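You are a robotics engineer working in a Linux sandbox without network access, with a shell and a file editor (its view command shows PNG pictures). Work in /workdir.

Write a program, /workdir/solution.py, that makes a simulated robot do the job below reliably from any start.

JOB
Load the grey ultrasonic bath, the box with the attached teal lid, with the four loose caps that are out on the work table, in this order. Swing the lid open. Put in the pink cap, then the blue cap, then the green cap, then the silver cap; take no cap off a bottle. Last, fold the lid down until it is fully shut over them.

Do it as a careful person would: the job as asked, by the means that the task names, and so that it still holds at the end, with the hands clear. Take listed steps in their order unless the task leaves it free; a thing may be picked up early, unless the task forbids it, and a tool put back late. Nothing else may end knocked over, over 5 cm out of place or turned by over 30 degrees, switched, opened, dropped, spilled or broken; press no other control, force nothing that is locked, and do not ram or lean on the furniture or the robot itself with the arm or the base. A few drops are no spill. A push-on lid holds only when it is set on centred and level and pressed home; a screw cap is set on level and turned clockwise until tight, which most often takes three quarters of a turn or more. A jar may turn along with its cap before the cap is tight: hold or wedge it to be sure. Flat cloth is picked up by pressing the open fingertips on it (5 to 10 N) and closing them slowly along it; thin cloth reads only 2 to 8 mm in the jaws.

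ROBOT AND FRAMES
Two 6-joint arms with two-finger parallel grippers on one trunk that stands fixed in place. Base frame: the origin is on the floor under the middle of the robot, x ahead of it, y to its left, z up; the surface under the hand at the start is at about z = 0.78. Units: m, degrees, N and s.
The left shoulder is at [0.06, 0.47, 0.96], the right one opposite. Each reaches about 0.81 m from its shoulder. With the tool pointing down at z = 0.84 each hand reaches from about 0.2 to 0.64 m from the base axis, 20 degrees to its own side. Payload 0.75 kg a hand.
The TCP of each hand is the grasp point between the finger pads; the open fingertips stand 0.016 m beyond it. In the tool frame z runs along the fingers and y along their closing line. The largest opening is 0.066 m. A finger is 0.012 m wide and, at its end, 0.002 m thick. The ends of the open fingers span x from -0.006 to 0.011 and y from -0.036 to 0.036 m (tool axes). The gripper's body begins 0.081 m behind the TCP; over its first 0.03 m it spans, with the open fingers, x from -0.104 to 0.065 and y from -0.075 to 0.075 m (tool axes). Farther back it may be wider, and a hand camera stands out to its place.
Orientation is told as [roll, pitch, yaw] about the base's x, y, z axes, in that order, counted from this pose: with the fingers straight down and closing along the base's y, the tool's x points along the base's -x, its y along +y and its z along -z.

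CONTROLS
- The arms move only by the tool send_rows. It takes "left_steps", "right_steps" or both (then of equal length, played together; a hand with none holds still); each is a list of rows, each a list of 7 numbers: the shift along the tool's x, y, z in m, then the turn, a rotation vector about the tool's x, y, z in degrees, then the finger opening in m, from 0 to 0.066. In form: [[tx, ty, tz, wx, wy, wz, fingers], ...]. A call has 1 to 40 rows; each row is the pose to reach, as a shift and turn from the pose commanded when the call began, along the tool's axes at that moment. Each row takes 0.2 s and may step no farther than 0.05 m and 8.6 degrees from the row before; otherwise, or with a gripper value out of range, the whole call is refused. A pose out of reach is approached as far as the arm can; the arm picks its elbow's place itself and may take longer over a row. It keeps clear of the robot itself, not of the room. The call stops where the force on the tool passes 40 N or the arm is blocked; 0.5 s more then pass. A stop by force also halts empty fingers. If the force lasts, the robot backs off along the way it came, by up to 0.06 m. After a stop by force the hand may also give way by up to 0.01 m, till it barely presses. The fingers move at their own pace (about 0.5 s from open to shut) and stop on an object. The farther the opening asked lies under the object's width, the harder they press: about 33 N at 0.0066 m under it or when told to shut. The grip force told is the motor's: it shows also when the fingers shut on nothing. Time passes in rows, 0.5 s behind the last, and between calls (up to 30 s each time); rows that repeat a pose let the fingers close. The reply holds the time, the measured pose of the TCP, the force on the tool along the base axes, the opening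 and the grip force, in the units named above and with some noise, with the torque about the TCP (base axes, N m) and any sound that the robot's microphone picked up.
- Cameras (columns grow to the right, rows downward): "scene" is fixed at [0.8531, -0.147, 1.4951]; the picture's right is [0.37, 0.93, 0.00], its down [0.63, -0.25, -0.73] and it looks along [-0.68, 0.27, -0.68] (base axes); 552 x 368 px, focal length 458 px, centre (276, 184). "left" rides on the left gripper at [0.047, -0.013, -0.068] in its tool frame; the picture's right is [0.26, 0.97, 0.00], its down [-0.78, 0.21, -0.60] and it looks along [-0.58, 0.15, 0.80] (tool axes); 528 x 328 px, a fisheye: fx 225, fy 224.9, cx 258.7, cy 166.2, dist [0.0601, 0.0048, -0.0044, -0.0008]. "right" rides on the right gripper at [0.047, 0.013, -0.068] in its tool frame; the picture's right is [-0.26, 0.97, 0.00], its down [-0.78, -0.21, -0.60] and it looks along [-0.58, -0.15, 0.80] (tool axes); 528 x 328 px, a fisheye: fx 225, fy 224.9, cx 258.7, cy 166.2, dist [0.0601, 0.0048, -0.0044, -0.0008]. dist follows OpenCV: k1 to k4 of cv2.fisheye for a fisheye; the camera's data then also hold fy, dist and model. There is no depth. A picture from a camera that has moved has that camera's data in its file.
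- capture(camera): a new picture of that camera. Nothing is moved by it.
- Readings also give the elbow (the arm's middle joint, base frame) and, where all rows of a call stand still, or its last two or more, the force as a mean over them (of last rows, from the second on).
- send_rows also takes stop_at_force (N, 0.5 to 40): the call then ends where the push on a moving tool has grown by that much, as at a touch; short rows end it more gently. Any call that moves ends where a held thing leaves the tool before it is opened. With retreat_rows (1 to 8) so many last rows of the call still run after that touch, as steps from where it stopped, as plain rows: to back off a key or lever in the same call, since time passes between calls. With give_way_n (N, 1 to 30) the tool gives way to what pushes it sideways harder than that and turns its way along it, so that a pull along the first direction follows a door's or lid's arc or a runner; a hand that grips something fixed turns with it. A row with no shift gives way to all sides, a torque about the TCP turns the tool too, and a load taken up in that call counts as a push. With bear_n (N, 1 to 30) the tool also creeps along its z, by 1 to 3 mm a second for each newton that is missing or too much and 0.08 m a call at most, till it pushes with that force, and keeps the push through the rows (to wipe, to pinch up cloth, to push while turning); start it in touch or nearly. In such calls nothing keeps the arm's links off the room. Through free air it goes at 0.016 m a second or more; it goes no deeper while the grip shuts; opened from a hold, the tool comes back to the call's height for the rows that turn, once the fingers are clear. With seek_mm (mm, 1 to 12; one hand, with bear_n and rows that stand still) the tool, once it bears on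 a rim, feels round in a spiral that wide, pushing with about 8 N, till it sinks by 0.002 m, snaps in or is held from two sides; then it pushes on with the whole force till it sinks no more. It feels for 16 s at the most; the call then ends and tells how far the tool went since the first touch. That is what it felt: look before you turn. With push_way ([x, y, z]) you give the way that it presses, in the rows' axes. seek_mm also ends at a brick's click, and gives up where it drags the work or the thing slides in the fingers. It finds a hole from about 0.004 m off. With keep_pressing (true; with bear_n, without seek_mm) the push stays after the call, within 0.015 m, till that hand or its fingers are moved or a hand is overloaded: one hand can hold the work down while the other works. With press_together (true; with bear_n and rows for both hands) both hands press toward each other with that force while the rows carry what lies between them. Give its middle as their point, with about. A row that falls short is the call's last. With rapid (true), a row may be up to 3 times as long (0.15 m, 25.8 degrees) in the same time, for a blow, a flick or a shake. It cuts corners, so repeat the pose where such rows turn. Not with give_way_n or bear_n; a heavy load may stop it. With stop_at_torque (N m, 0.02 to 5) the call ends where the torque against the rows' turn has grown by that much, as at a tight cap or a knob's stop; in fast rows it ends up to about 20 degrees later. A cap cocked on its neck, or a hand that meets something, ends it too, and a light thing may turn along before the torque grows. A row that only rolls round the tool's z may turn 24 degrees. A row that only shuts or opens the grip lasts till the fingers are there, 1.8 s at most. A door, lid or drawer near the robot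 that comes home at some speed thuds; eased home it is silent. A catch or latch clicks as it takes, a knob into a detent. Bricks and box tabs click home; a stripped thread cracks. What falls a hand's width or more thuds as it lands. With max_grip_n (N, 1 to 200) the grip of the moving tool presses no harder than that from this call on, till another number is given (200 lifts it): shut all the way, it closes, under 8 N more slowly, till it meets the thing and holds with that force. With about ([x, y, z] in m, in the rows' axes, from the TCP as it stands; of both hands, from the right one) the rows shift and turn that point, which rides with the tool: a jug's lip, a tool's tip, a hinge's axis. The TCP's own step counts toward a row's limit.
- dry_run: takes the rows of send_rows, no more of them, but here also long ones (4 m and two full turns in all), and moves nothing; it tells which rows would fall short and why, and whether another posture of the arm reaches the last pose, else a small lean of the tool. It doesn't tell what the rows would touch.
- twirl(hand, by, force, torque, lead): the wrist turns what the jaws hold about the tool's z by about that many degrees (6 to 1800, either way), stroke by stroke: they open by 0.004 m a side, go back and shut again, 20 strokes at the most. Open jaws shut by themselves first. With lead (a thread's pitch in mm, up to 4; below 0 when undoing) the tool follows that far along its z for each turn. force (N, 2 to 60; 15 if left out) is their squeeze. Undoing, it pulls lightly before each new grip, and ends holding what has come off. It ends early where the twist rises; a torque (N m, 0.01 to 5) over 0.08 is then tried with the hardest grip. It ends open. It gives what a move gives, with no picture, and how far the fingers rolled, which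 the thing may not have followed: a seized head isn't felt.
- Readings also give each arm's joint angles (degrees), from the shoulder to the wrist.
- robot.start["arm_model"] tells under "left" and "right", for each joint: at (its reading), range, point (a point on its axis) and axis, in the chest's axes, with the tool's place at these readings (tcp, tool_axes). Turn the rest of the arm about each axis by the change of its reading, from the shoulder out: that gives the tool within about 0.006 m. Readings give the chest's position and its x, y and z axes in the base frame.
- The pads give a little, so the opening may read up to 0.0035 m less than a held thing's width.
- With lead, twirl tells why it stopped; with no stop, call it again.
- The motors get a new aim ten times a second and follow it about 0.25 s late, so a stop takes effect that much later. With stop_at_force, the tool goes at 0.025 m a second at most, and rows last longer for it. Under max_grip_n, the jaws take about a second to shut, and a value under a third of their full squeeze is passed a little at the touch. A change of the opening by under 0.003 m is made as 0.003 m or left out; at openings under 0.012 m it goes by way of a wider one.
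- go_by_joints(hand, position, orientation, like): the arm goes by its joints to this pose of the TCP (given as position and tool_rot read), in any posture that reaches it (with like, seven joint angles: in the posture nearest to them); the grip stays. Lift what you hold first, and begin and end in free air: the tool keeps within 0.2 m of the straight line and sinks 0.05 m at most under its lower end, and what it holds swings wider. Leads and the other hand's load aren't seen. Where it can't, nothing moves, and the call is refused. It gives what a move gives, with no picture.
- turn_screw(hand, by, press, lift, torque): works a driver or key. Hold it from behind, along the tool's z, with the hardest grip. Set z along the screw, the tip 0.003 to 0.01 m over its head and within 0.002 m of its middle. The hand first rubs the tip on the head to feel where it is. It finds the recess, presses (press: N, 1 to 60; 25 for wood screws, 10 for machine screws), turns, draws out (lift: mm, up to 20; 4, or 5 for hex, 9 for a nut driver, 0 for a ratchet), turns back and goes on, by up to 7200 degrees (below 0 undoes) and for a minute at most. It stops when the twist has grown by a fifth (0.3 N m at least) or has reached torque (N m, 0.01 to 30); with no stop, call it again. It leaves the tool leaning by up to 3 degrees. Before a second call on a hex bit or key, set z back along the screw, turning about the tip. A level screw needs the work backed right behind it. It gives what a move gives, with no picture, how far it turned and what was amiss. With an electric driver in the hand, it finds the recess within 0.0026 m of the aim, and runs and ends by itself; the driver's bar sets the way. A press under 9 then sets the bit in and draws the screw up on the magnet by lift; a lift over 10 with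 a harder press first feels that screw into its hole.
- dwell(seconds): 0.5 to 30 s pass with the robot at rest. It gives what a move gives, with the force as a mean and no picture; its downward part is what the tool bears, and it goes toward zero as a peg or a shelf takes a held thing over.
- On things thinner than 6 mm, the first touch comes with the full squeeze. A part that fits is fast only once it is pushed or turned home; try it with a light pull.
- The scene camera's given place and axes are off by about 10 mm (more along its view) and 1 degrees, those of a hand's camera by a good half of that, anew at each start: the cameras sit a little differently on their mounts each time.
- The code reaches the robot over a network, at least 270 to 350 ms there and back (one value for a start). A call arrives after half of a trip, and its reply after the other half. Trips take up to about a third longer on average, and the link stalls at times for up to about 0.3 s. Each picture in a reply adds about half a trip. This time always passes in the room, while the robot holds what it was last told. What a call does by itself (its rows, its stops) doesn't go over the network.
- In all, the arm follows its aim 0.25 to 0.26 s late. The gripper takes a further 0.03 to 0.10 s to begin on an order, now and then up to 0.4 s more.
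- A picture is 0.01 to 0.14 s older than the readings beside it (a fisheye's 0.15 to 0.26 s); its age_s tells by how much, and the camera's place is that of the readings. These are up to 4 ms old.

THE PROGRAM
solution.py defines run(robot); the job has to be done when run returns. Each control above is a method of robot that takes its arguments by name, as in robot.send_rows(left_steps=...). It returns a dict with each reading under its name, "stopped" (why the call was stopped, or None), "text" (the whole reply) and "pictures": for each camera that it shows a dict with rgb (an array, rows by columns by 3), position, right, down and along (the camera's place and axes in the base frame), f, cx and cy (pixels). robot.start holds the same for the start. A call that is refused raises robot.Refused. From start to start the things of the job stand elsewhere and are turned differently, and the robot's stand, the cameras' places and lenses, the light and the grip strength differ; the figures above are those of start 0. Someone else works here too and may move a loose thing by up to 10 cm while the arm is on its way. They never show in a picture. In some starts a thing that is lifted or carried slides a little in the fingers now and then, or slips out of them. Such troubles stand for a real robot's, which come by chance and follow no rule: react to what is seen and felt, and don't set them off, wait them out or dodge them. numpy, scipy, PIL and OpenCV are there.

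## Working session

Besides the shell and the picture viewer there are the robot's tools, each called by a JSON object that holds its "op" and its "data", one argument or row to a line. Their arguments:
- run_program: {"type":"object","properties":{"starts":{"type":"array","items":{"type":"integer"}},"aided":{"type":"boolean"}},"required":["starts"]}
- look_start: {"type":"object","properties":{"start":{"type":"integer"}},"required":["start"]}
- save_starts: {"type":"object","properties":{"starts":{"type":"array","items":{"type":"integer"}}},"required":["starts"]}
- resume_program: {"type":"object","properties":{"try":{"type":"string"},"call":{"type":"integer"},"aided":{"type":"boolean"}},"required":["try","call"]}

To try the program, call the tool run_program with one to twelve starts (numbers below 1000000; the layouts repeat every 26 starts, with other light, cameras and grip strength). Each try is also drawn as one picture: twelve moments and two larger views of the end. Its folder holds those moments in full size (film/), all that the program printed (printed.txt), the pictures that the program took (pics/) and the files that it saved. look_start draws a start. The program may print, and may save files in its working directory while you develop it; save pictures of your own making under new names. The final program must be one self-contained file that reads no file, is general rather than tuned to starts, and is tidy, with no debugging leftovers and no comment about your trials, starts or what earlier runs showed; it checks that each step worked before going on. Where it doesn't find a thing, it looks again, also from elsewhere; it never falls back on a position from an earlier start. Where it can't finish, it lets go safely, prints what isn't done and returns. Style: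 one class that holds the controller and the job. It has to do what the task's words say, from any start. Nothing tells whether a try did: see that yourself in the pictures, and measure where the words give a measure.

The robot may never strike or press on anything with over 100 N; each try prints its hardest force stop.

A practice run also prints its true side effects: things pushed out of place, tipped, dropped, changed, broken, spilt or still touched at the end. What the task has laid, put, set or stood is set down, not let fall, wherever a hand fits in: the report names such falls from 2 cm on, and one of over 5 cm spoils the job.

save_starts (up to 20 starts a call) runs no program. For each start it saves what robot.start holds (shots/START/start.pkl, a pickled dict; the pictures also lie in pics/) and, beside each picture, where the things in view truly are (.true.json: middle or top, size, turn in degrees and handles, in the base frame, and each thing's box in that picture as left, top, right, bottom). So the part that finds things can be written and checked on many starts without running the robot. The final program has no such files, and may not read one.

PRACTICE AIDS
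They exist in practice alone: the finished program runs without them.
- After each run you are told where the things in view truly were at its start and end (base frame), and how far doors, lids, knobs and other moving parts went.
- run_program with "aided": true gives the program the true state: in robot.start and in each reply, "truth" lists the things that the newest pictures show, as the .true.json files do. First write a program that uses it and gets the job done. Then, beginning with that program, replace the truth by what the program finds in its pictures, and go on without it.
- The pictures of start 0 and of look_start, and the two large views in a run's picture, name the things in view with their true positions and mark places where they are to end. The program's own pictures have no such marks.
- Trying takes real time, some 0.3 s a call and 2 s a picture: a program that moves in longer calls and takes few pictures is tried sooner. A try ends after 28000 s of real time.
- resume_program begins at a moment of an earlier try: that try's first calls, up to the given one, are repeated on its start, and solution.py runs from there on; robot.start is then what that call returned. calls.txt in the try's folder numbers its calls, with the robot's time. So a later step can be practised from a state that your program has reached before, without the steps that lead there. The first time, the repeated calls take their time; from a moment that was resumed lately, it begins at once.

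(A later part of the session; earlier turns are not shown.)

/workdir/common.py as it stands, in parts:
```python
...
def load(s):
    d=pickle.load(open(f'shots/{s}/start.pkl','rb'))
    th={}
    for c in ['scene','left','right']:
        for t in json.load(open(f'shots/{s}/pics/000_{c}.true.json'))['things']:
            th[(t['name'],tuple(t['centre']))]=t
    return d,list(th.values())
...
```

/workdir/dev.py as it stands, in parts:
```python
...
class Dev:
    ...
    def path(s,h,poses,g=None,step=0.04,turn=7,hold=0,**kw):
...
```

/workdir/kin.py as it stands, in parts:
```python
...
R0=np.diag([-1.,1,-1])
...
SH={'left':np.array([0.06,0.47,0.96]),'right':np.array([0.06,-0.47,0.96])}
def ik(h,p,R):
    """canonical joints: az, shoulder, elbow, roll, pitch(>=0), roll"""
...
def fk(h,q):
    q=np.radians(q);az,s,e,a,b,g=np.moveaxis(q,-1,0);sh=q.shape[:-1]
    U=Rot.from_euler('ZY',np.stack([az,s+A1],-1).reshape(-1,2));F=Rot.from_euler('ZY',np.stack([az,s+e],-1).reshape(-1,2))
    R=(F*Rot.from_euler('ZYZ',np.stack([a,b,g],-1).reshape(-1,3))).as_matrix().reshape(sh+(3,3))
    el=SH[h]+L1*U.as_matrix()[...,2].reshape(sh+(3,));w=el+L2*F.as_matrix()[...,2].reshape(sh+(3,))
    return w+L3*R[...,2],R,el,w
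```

{"op": "run_program", "data": {
  "starts": [2,28],
  "aided": true
}}

```text
start 2: the program ran to its end; ended at 95 s after 59 calls; force stops 0; side effects: none; picture: runs/011_start2/film.png
truly, at the start (base frame, m): bath lid middle [0.489, -0.005, 0.903], turned to -0.0 degrees (shut 0.0, open 100.0); spray cap middle [0.49, 0.1, 0.794], turned -90.0 degrees; spray cap middle [0.449, -0.201, 0.794], turned -89.0 degrees; spray cap middle [0.41, 0.1, 0.794], turned -90.0 degrees; roll-on cap middle [0.38, -0.2, 0.794], turned -90.0 degrees; bath start button middle [0.451, 0.055, 0.836], slid to -0.0 (shut 0.0, open 0.003); ultrasonic bath middle [0.489, -0.01, 0.842], turned 176.0 degrees; ultrasonic bath cord middle [0.471, -0.194, 0.791]
truly, at the end (base frame, m): bath lid middle [0.485, -0.074, 0.962], turned to 94.8 degrees (shut 0.0, open 100.0); spray cap middle [0.49, 0.1, 0.794], turned -90.0 degrees; spray cap middle [0.449, -0.201, 0.794], turned -89.0 degrees; spray cap middle [0.41, 0.1, 0.794], turned -90.0 degrees; roll-on cap middle [0.38, -0.2, 0.794], turned -90.0 degrees; ultrasonic bath cord middle [0.471, -0.194, 0.791]; ultrasonic bath middle [0.489, -0.01, 0.842], turned 176.0 degrees; ultrasonic bath plug middle [0.65, -0.3, 0.801], turned -90.0 degrees; bath start button middle [0.451, 0.055, 0.836], slid to -0.0 (shut 0.0, open 0.003); chipped board middle [0.783, -0.054, 0.786], turned -90.0 degrees; taped carton middle [0.761, 0.02, 0.894], turned -90.0 degrees; vial stopper middle [0.765, 0.127, 0.785], turned -85.0 degrees
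truly, parts that move: bath lid turns from 0 (shut) to 100 (open) degrees: -0 at the start, -0 to 94.8 on the way, 94.8 at the end; bath start button slides from 0 (shut) to 3 (open) mm: -0 at the start, -0 to -0 on the way, -0 at the end
80 [73.5] [73.6] | 76 [73.7] [73.3] | 72 [68.5] [67.9] | 68 [60.6] [55.6] | [89.5]

start 28: the program ran to its end; ended at 100 s after 59 calls; force stops 0; side effects: none; picture: runs/011_start28/film.png
truly, at the start (base frame, m): bath lid middle [0.489, -0.005, 0.903], turned to -0.0 degrees (shut 0.0, open 100.0); spray cap middle [0.49, 0.1, 0.794], turned -90.0 degrees; spray cap middle [0.449, -0.201, 0.794], turned -89.0 degrees; spray cap middle [0.41, 0.1, 0.794], turned -90.0 degrees; roll-on cap middle [0.38, -0.2, 0.794], turned -90.0 degrees; bath start button middle [0.451, 0.056, 0.836], slid to -0.0 (shut 0.0, open 0.003); ultrasonic bath middle [0.489, -0.01, 0.842], turned 176.0 degrees; ultrasonic bath cord middle [0.471, -0.194, 0.791]
truly, at the end (base frame, m): bath lid middle [0.485, -0.072, 0.962], turned to 93.6 degrees (shut 0.0, open 100.0); spray cap middle [0.49, 0.1, 0.794], turned -90.0 degrees; bath top [0.489, -0.007, 0.835], turned 176.0 degrees; spray cap middle [0.449, -0.201, 0.794], turned -89.0 degrees; spray cap middle [0.41, 0.1, 0.794], turned -90.0 degrees; roll-on cap middle [0.38, -0.2, 0.794], turned -90.0 degrees; ultrasonic bath cord middle [0.471, -0.194, 0.791]; ultrasonic bath middle [0.489, -0.01, 0.842], turned 176.0 degrees; ultrasonic bath plug middle [0.65, -0.3, 0.801], turned -90.0 degrees; bath start button middle [0.451, 0.056, 0.836], slid to -0.0 (shut 0.0, open 0.003); chipped board middle [0.783, -0.053, 0.786], turned -90.0 degrees; taped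 carton middle [0.761, 0.02, 0.894], turned -90.0 degrees; vial stopper middle [0.765, 0.127, 0.785], turned -85.0 degrees
truly, parts that move: bath lid turns from 0 (shut) to 100 (open) degrees: -0 at the start, -0 to 93.6 on the way, 93.6 at the end; bath start button slides from 0 (shut) to 3 (open) mm: -0 at the start, -0 to -0 on the way, -0 at the end
80 [72.8] [72.9] | 76 [73.8] [72.4] | 72 [66.6] [66.4] | 68 [61.0] [56.0] | [87.8]
```

```bash
cd /workdir; cat > solution.py <<'E'
import sys;sys.path.insert(0,'/workdir')
from dev import *
def run(robot):
    d=Dev(robot);rng=np.random.default_rng(int(robot.start['left_position'][0]*1e4));out=[]
    for h,sg in[('left',1),('right',-1)]:
        p=np.array([0.28,0.42*sg,1.1]);d.last=robot.go_by_joints(hand=h,position=p.tolist(),orientation=[0,0,0]);d.cmd[h]=(p,R0)
    for h,sg in[('left',1),('right',-1)]:
        q0=ik(h,*d.cmd[h])[0]
        for k in range(45):
            while True:
                if k%3==0:
                    q=np.array([-sg*rng.uniform(5,50),rng.uniform(0,50),rng.uniform(30,90),rng.uniform(-50,50),rng.uniform(25,95),rng.uniform(-140,140)])
                else: q=q0+rng.normal(size=6)*[2,4,4,5,5,5]*(1 if k%3==1 else 0.3)
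                n=int(np.abs(q-q0).max()/(4 if k%3==0 else 1.5))+2;P,Rs,_,_=fk(h,q0+(q-q0)*np.linspace(0,1,n)[1:,None])
                if P[:,2].min()>0.98 and P[:,0].max()<0.6 and q[2]>26 and 15<q[4]<100: break
            d.path(h,list(zip(P,Rs)),hold=0);a=d.last
            d.last=robot.dwell(seconds=0.5) if k%2 else a
            out.append((h,q0,q,a[h+'_joint angles'],d.last[h+'_joint angles'],a[h+'_position'],a[h+'_tool_rot']));q0=q
        p=np.array([0.28,0.42*sg,1.1]);d.last=robot.go_by_joints(hand=h,position=p.tolist(),orientation=[0,0,0]);d.cmd[h]=(p,R0)
    pickle.dump(out,open('log.pkl','wb'))
E
```

```text
(no output)
```

{"op": "run_program", "data": {
  "starts": [6,8],
  "aided": true
}}

```text
start 6: the program ran to its end; ended at 353 s after 145 calls; force stops 0; side effects: none; picture: runs/012_start6/film.png
truly, at the start (base frame, m): bath lid middle [0.396, 0.007, 0.903], turned to -0.0 degrees (shut 0.0, open 100.0); spray cap middle [0.49, 0.15, 0.794], turned -90.0 degrees; spray cap middle [0.45, -0.15, 0.794], turned -90.0 degrees; spray cap middle [0.41, 0.15, 0.794], turned -90.0 degrees; roll-on cap middle [0.38, -0.15, 0.794], turned -90.0 degrees; bath start button middle [0.427, -0.057, 0.836], slid to -0.0 (shut 0.0, open 0.003); ultrasonic bath middle [0.397, 0.012, 0.842], turned -10.0 degrees; ultrasonic bath cord middle [0.557, -0.082, 0.791]
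truly, at the end (base frame, m): bath lid middle [0.396, 0.007, 0.903], turned to -0.0 degrees (shut 0.0, open 100.0); spray cap middle [0.49, 0.15, 0.794], turned -90.0 degrees; bath top [0.396, 0.009, 0.835], turned -10.0 degrees; spray cap middle [0.45, -0.15, 0.794], turned -90.0 degrees; spray cap middle [0.41, 0.15, 0.794], turned -90.0 degrees; roll-on cap middle [0.38, -0.15, 0.794], turned -90.0 degrees
truly, parts that move: bath lid turns from 0 (shut) to 100 (open) degrees: -0 at the start, -0 to -0 on the way, -0 at the end; bath start button slides from 0 (shut) to 3 (open) mm: -0 at the start, -0 to -0 on the way, -0 at the end

start 8: the program ran to its end; ended at 335 s after 144 calls; force stops 0; side effects: none; picture: runs/012_start8/film.png
truly, at the start (base frame, m): bath lid middle [0.351, 0.0, 0.903], turned to -0.0 degrees (shut 0.0, open 100.0); spray cap middle [0.49, 0.15, 0.794], turned -90.0 degrees; spray cap middle [0.45, -0.15, 0.794], turned -90.0 degrees; spray cap middle [0.41, 0.15, 0.794], turned -90.0 degrees; roll-on cap middle [0.38, -0.15, 0.794], turned -90.0 degrees; bath start button middle [0.293, 0.042, 0.836], slid to -0.0 (shut 0.0, open 0.003); ultrasonic bath middle [0.353, -0.005, 0.842], turned -162.0 degrees; ultrasonic bath cord middle [0.436, -0.173, 0.791]
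truly, at the end (base frame, m): bath lid middle [0.351, 0.0, 0.903], turned to -0.0 degrees (shut 0.0, open 100.0); spray cap middle [0.49, 0.15, 0.794], turned -90.0 degrees; spray cap middle [0.45, -0.15, 0.794], turned -90.0 degrees; spray cap middle [0.41, 0.15, 0.794], turned -90.0 degrees; roll-on cap middle [0.38, -0.15, 0.794], turned -90.0 degrees; ultrasonic bath cord middle [0.436, -0.173, 0.791]
truly, parts that move: bath lid turns from 0 (shut) to 100 (open) degrees: -0 at the start, -0 to -0 on the way, -0 at the end; bath start button slides from 0 (shut) to 3 (open) mm: -0 at the start, -0 to -0 on the way, -0 at the end
```

```bash
cd /workdir; cat > t7.py <<'E'
import pickle
from kin import *
np.set_printoptions(precision=2,suppress=True,linewidth=200)
import cv2
img=np.full((800,1500,3),255,np.uint8)
for s in [6,8]:
    L=pickle.load(open(f'runs/012_start{s}/log.pkl','rb'))
    for hh in['left','right']:
        l=[e for e in L if e[0]==hh];sg=np.array([-1,1,1,-1,1,-1]) if hh=='left' else 1
        q0=np.array([e[1] for e in l]);q=np.array([e[2] for e in l]);r=np.array([e[3] for e in l])[:,[0,1,3,4,5,6]]*sg;r2=np.array([e[4] for e in l])[:,[0,1,3,4,5,6]]*sg
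        E=r-q;dq=q-q0;p,R,el,w=fk(hh,q);reach=np.hypot(*(w-SH[hh])[:,:2].T)
        o=[]
        for j in range(6):
            m=np.abs(dq[:,j])>2.5;A=np.c_[np.sign(dq[m,j]),np.ones(m.sum())];c=np.linalg.lstsq(A,E[m,j],rcond=None)[0];o.append([*c,(E[m,j]-A@c).std()])
            for i in range(len(l)):
                cv2.circle(img,(int(250+500*(j%3)+np.clip(dq[i,j],-24,24)*10),int(200+400*(j//3)-np.clip(E[i,j],-2,2)*95)),3,{(6,'left'):(255,0,0),(6,'right'):(0,160,0),(8,'left'):(0,0,255),(8,'right'):(0,0,0)}[s,hh],-1)
        print(s,hh);print(np.array(o).T);print('creep',np.abs(r2-r)[1::2].mean(0))
for j in range(6):
    x,y=250+500*(j%3),200+400*(j//3);cv2.line(img,(x-240,y),(x+240,y),(0,0,0));cv2.line(img,(x,y-190),(x,y+190),(0,0,0));cv2.line(img,(x-240,y-95),(x+240,y-95),(200,200,200));cv2.line(img,(x-240,y+95),(x+240,y+95),(200,200,200))
cv2.imwrite('v/a.png',cv2.resize(img,None,fx=0.8,fy=0.8,interpolation=cv2.INTER_AREA))
E
python3 t7.py
```

```text
6 left
[[-0.2  -1.04 -0.32 -0.25 -0.06 -0.21]
 [-0.02  1.38  0.05  0.07  0.11  0.03]
 [ 0.08  0.3   0.56  0.33  0.27  0.23]]
creep [0.02 0.05 0.09 0.07 0.05 0.04]
6 right
[[-0.12 -0.93 -0.42 -0.19 -0.29 -0.33]
 [ 0.04  1.38  0.26 -0.01  0.08 -0.02]
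 [ 0.15  0.24  0.43  0.25  0.31  0.19]]
creep [0.01 0.05 0.1  0.07 0.06 0.06]
8 left
[[-0.14 -1.01 -0.53 -0.28 -0.35 -0.3 ]
 [ 0.05  1.43  0.15  0.17  0.23  0.01]
 [ 0.11  0.22  0.29  0.33  0.25  0.24]]
creep [0.04 0.05 0.1  0.05 0.06 0.06]
8 right
[[-0.17 -0.86 -0.36 -0.28 -0.3  -0.23]
 [ 0.03  1.25  0.27  0.05  0.22 -0.06]
 [ 0.12  0.21  0.42  0.26  0.35  0.22]]
creep [0.06 0.06 0.09 0.15 0.09 0.09]
```

View /workdir/v/a.png

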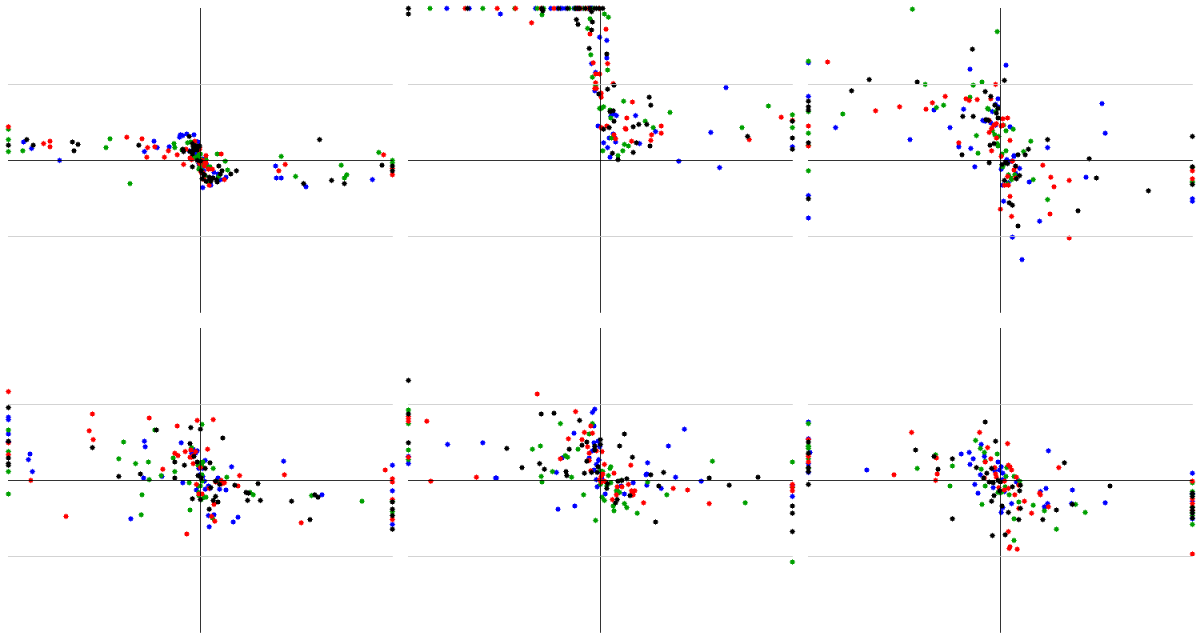

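```bash
cd /workdir; ls; wc -l *.py; cat kin.py; cat dev.py; cat solution.py
```

```text
__pycache__
common.py
dev.py
dump.py
errmodel.py
fingers.py
fitpose.py
kin.py
mont.py
pics
poses.pkl
quiet.py
runs
shots
show.py
solution.py
start0
t1.py
t2.py
t3.py
t4.py
t5.py
t6.py
t7.py
v
vis.py
   19 common.py
   37 dev.py
   11 dump.py
   49 errmodel.py
   74 fingers.py
   91 fitpose.py
   34 kin.py
   18 mont.py
    0 quiet.py
   10 show.py
   20 solution.py
   19 t1.py
    9 t2.py
   17 t3.py
   13 t4.py
   26 t5.py
   15 t6.py
   20 t7.py
   57 vis.py
  539 total
import numpy as np
from scipy.spatial.transform import Rotation as Rot
R0=np.diag([-1.,1,-1])
def rpy(r): return Rot.from_euler('xyz',r,degrees=True).as_matrix()@R0
def to_rpy(R): return Rot.from_matrix(R@R0).as_euler('xyz',degrees=True)
def unit(v):
    v=np.asarray(v,float);return v/np.linalg.norm(v,axis=-1,keepdims=True)
def frame(z,x):
    z=unit(z);x=np.asarray(x,float);x=unit(x-z*(x@z));return np.c_[x,np.cross(z,x),z]
def poe(model,q,chest):
    R=np.eye(3);t=np.zeros(3)
    for a,p,q0,q1 in zip(model['axis'],model['point'],model['at'],q):
        a=np.array(a)
        if not a.any(): continue
        Ri=Rot.from_rotvec(unit(a)*np.radians(q1-q0)).as_matrix();p=np.array(p)
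        t=t+R@(p-Ri@p);R=R@Ri
    return R@model['tcp']+t+chest,R@np.array(model['tool_axes']).T
L1=np.hypot(0.3,0.06);A1=np.arctan2(0.06,0.3);L2=0.3;L3=0.1997
SH={'left':np.array([0.06,0.47,0.96]),'right':np.array([0.06,-0.47,0.96])}
def ik(h,p,R):
    """canonical joints: az, shoulder, elbow, roll, pitch(>=0), roll"""
    w=p-L3*R[...,2]-SH[h];az=np.arctan2(w[...,1],w[...,0]);r=np.hypot(w[...,0],w[...,1]);d=np.linalg.norm(w,axis=-1)
    c=(d*d-L1*L1-L2*L2)/(2*L1*L2);e=np.arccos(np.clip(c,-1,1))
    u=np.arctan2(r,w[...,2])-np.arctan2(L2*np.sin(e),L1+L2*np.cos(e))
    F=Rot.from_euler('ZY',np.stack([az,u+e],-1).reshape(-1,2)).as_matrix().reshape(R.shape)
    M=np.swapaxes(F,-1,-2)@R
    a=np.arctan2(M[...,1,2],M[...,0,2]);b=np.arccos(np.clip(M[...,2,2],-1,1));g=np.arctan2(M[...,2,1],-M[...,2,0])
    return np.degrees(np.stack([az,u-A1,e+A1,a,b,g],-1)),d
def fk(h,q):
    q=np.radians(q);az,s,e,a,b,g=np.moveaxis(q,-1,0);sh=q.shape[:-1]
    U=Rot.from_euler('ZY',np.stack([az,s+A1],-1).reshape(-1,2));F=Rot.from_euler('ZY',np.stack([az,s+e],-1).reshape(-1,2))
    R=(F*Rot.from_euler('ZYZ',np.stack([a,b,g],-1).reshape(-1,3))).as_matrix().reshape(sh+(3,3))
    el=SH[h]+L1*U.as_matrix()[...,2].reshape(sh+(3,));w=el+L2*F.as_matrix()[...,2].reshape(sh+(3,))
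    return w+L3*R[...,2],R,el,w
import time,pickle
from kin import *
np.set_printoptions(precision=4,suppress=True,linewidth=200)
class Dev:
    verbose=False
    def __init__(s,robot):
        s.r=robot;s.last=robot.start;s.log=[]
        s.cmd={h:s.pose(h) for h in('left','right')};s.g={h:s.last[h+'_finger_gap'] for h in s.cmd}
        s.g={h:min(0.066,max(0,v)) for h,v in s.g.items()}
    def pose(s,h): return np.array(s.last[h+'_position']),rpy(s.last[h+'_tool_rot'])
    def path(s,h,poses,g=None,step=0.04,turn=7,hold=0,**kw):
        if g is not None: s.g[h]=g
        pts=[];p0,Ra=s.cmd[h]
        for p,R in poses:
            p=np.array(p,float);w=Rot.from_matrix(Ra.T@R).as_rotvec()
            n=max(1,int(np.ceil(max(np.linalg.norm(p-p0)/step,np.degrees(np.linalg.norm(w))/turn))))
            pts+=[(p0+(p-p0)*k/n,Ra@Rot.from_rotvec(w*k/n).as_matrix()) for k in range(1,n+1)]
            p0,Ra=p,R
        pts+=[pts[-1]]*hold
        while pts:
            p0,Ra=s.cmd[h];n=0
            while n<min(40,len(pts)) and Rot.from_matrix(Ra.T@pts[n][1]).magnitude()<2.8: n+=1
            rows=[[*(Ra.T@(p-p0)),*Rot.from_matrix(Ra.T@R).as_rotvec(degrees=True),s.g[h]] for p,R in pts[:n]]
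            s.last=s.r.send_rows(**{h+'_steps':np.array(rows).tolist()},**kw)
            s.cmd[h]=pts[n-1];pts=pts[n:]
            if s.last['stopped']:
                print('STOPPED',s.last['stopped']);s.cmd[h]=s.pose(h);break
        s.rec(h)
        return s.last
    def rec(s,h):
        p,R=s.pose(h);pc,Rc=s.cmd[h]
        if s.verbose: print(f"t{s.last['t']:.1f} {h} p",p,'err',(p-pc)*1000,Rot.from_matrix(R@Rc.T).as_rotvec(degrees=True).round(1),'F',s.last[h+'_contact_force'],'gap',s.last[h+'_finger_gap'],s.last[h+'_gripper_force'],'q',s.last[h+'_joint angles'])
    def move(s,h,p,R,g=None,**kw): return s.path(h,[(p,R)],g,**kw)
    def grip(s,h,g,**kw): return s.path(h,[s.cmd[h]],g,hold=2,**kw)
    def cap(s,c,**tag):
        r=s.r.capture(camera=c);r['tag']=tag;r['cmd']=dict(s.cmd);r['read']={k:v for k,v in s.last.items() if k not in('pictures','text')};s.log.append(r);return r
    def save(s): pickle.dump(s.log,open('log.pkl','wb'))
import sys;sys.path.insert(0,'/workdir')
from dev import *
def run(robot):
    d=Dev(robot);rng=np.random.default_rng(int(robot.start['left_position'][0]*1e4));out=[]
    for h,sg in[('left',1),('right',-1)]:
        p=np.array([0.28,0.42*sg,1.1]);d.last=robot.go_by_joints(hand=h,position=p.tolist(),orientation=[0,0,0]);d.cmd[h]=(p,R0)
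    for h,sg in[('left',1),('right',-1)]:
        q0=ik(h,*d.cmd[h])[0]
        for k in range(45):
            while True:
                if k%3==0:
                    q=np.array([-sg*rng.uniform(5,50),rng.uniform(0,50),rng.uniform(30,90),rng.uniform(-50,50),rng.uniform(25,95),rng.uniform(-140,140)])
                else: q=q0+rng.normal(size=6)*[2,4,4,5,5,5]*(1 if k%3==1 else 0.3)
                n=int(np.abs(q-q0).max()/(4 if k%3==0 else 1.5))+2;P,Rs,_,_=fk(h,q0+(q-q0)*np.linspace(0,1,n)[1:,None])
                if P[:,2].min()>0.98 and P[:,0].max()<0.6 and q[2]>26 and 15<q[4]<100: break
            d.path(h,list(zip(P,Rs)),hold=0);a=d.last
            d.last=robot.dwell(seconds=0.5) if k%2 else a
            out.append((h,q0,q,a[h+'_joint angles'],d.last[h+'_joint angles'],a[h+'_position'],a[h+'_tool_rot']));q0=q
        p=np.array([0.28,0.42*sg,1.1]);d.last=robot.go_by_joints(hand=h,position=p.tolist(),orientation=[0,0,0]);d.cmd[h]=(p,R0)
    pickle.dump(out,open('log.pkl','wb'))
```

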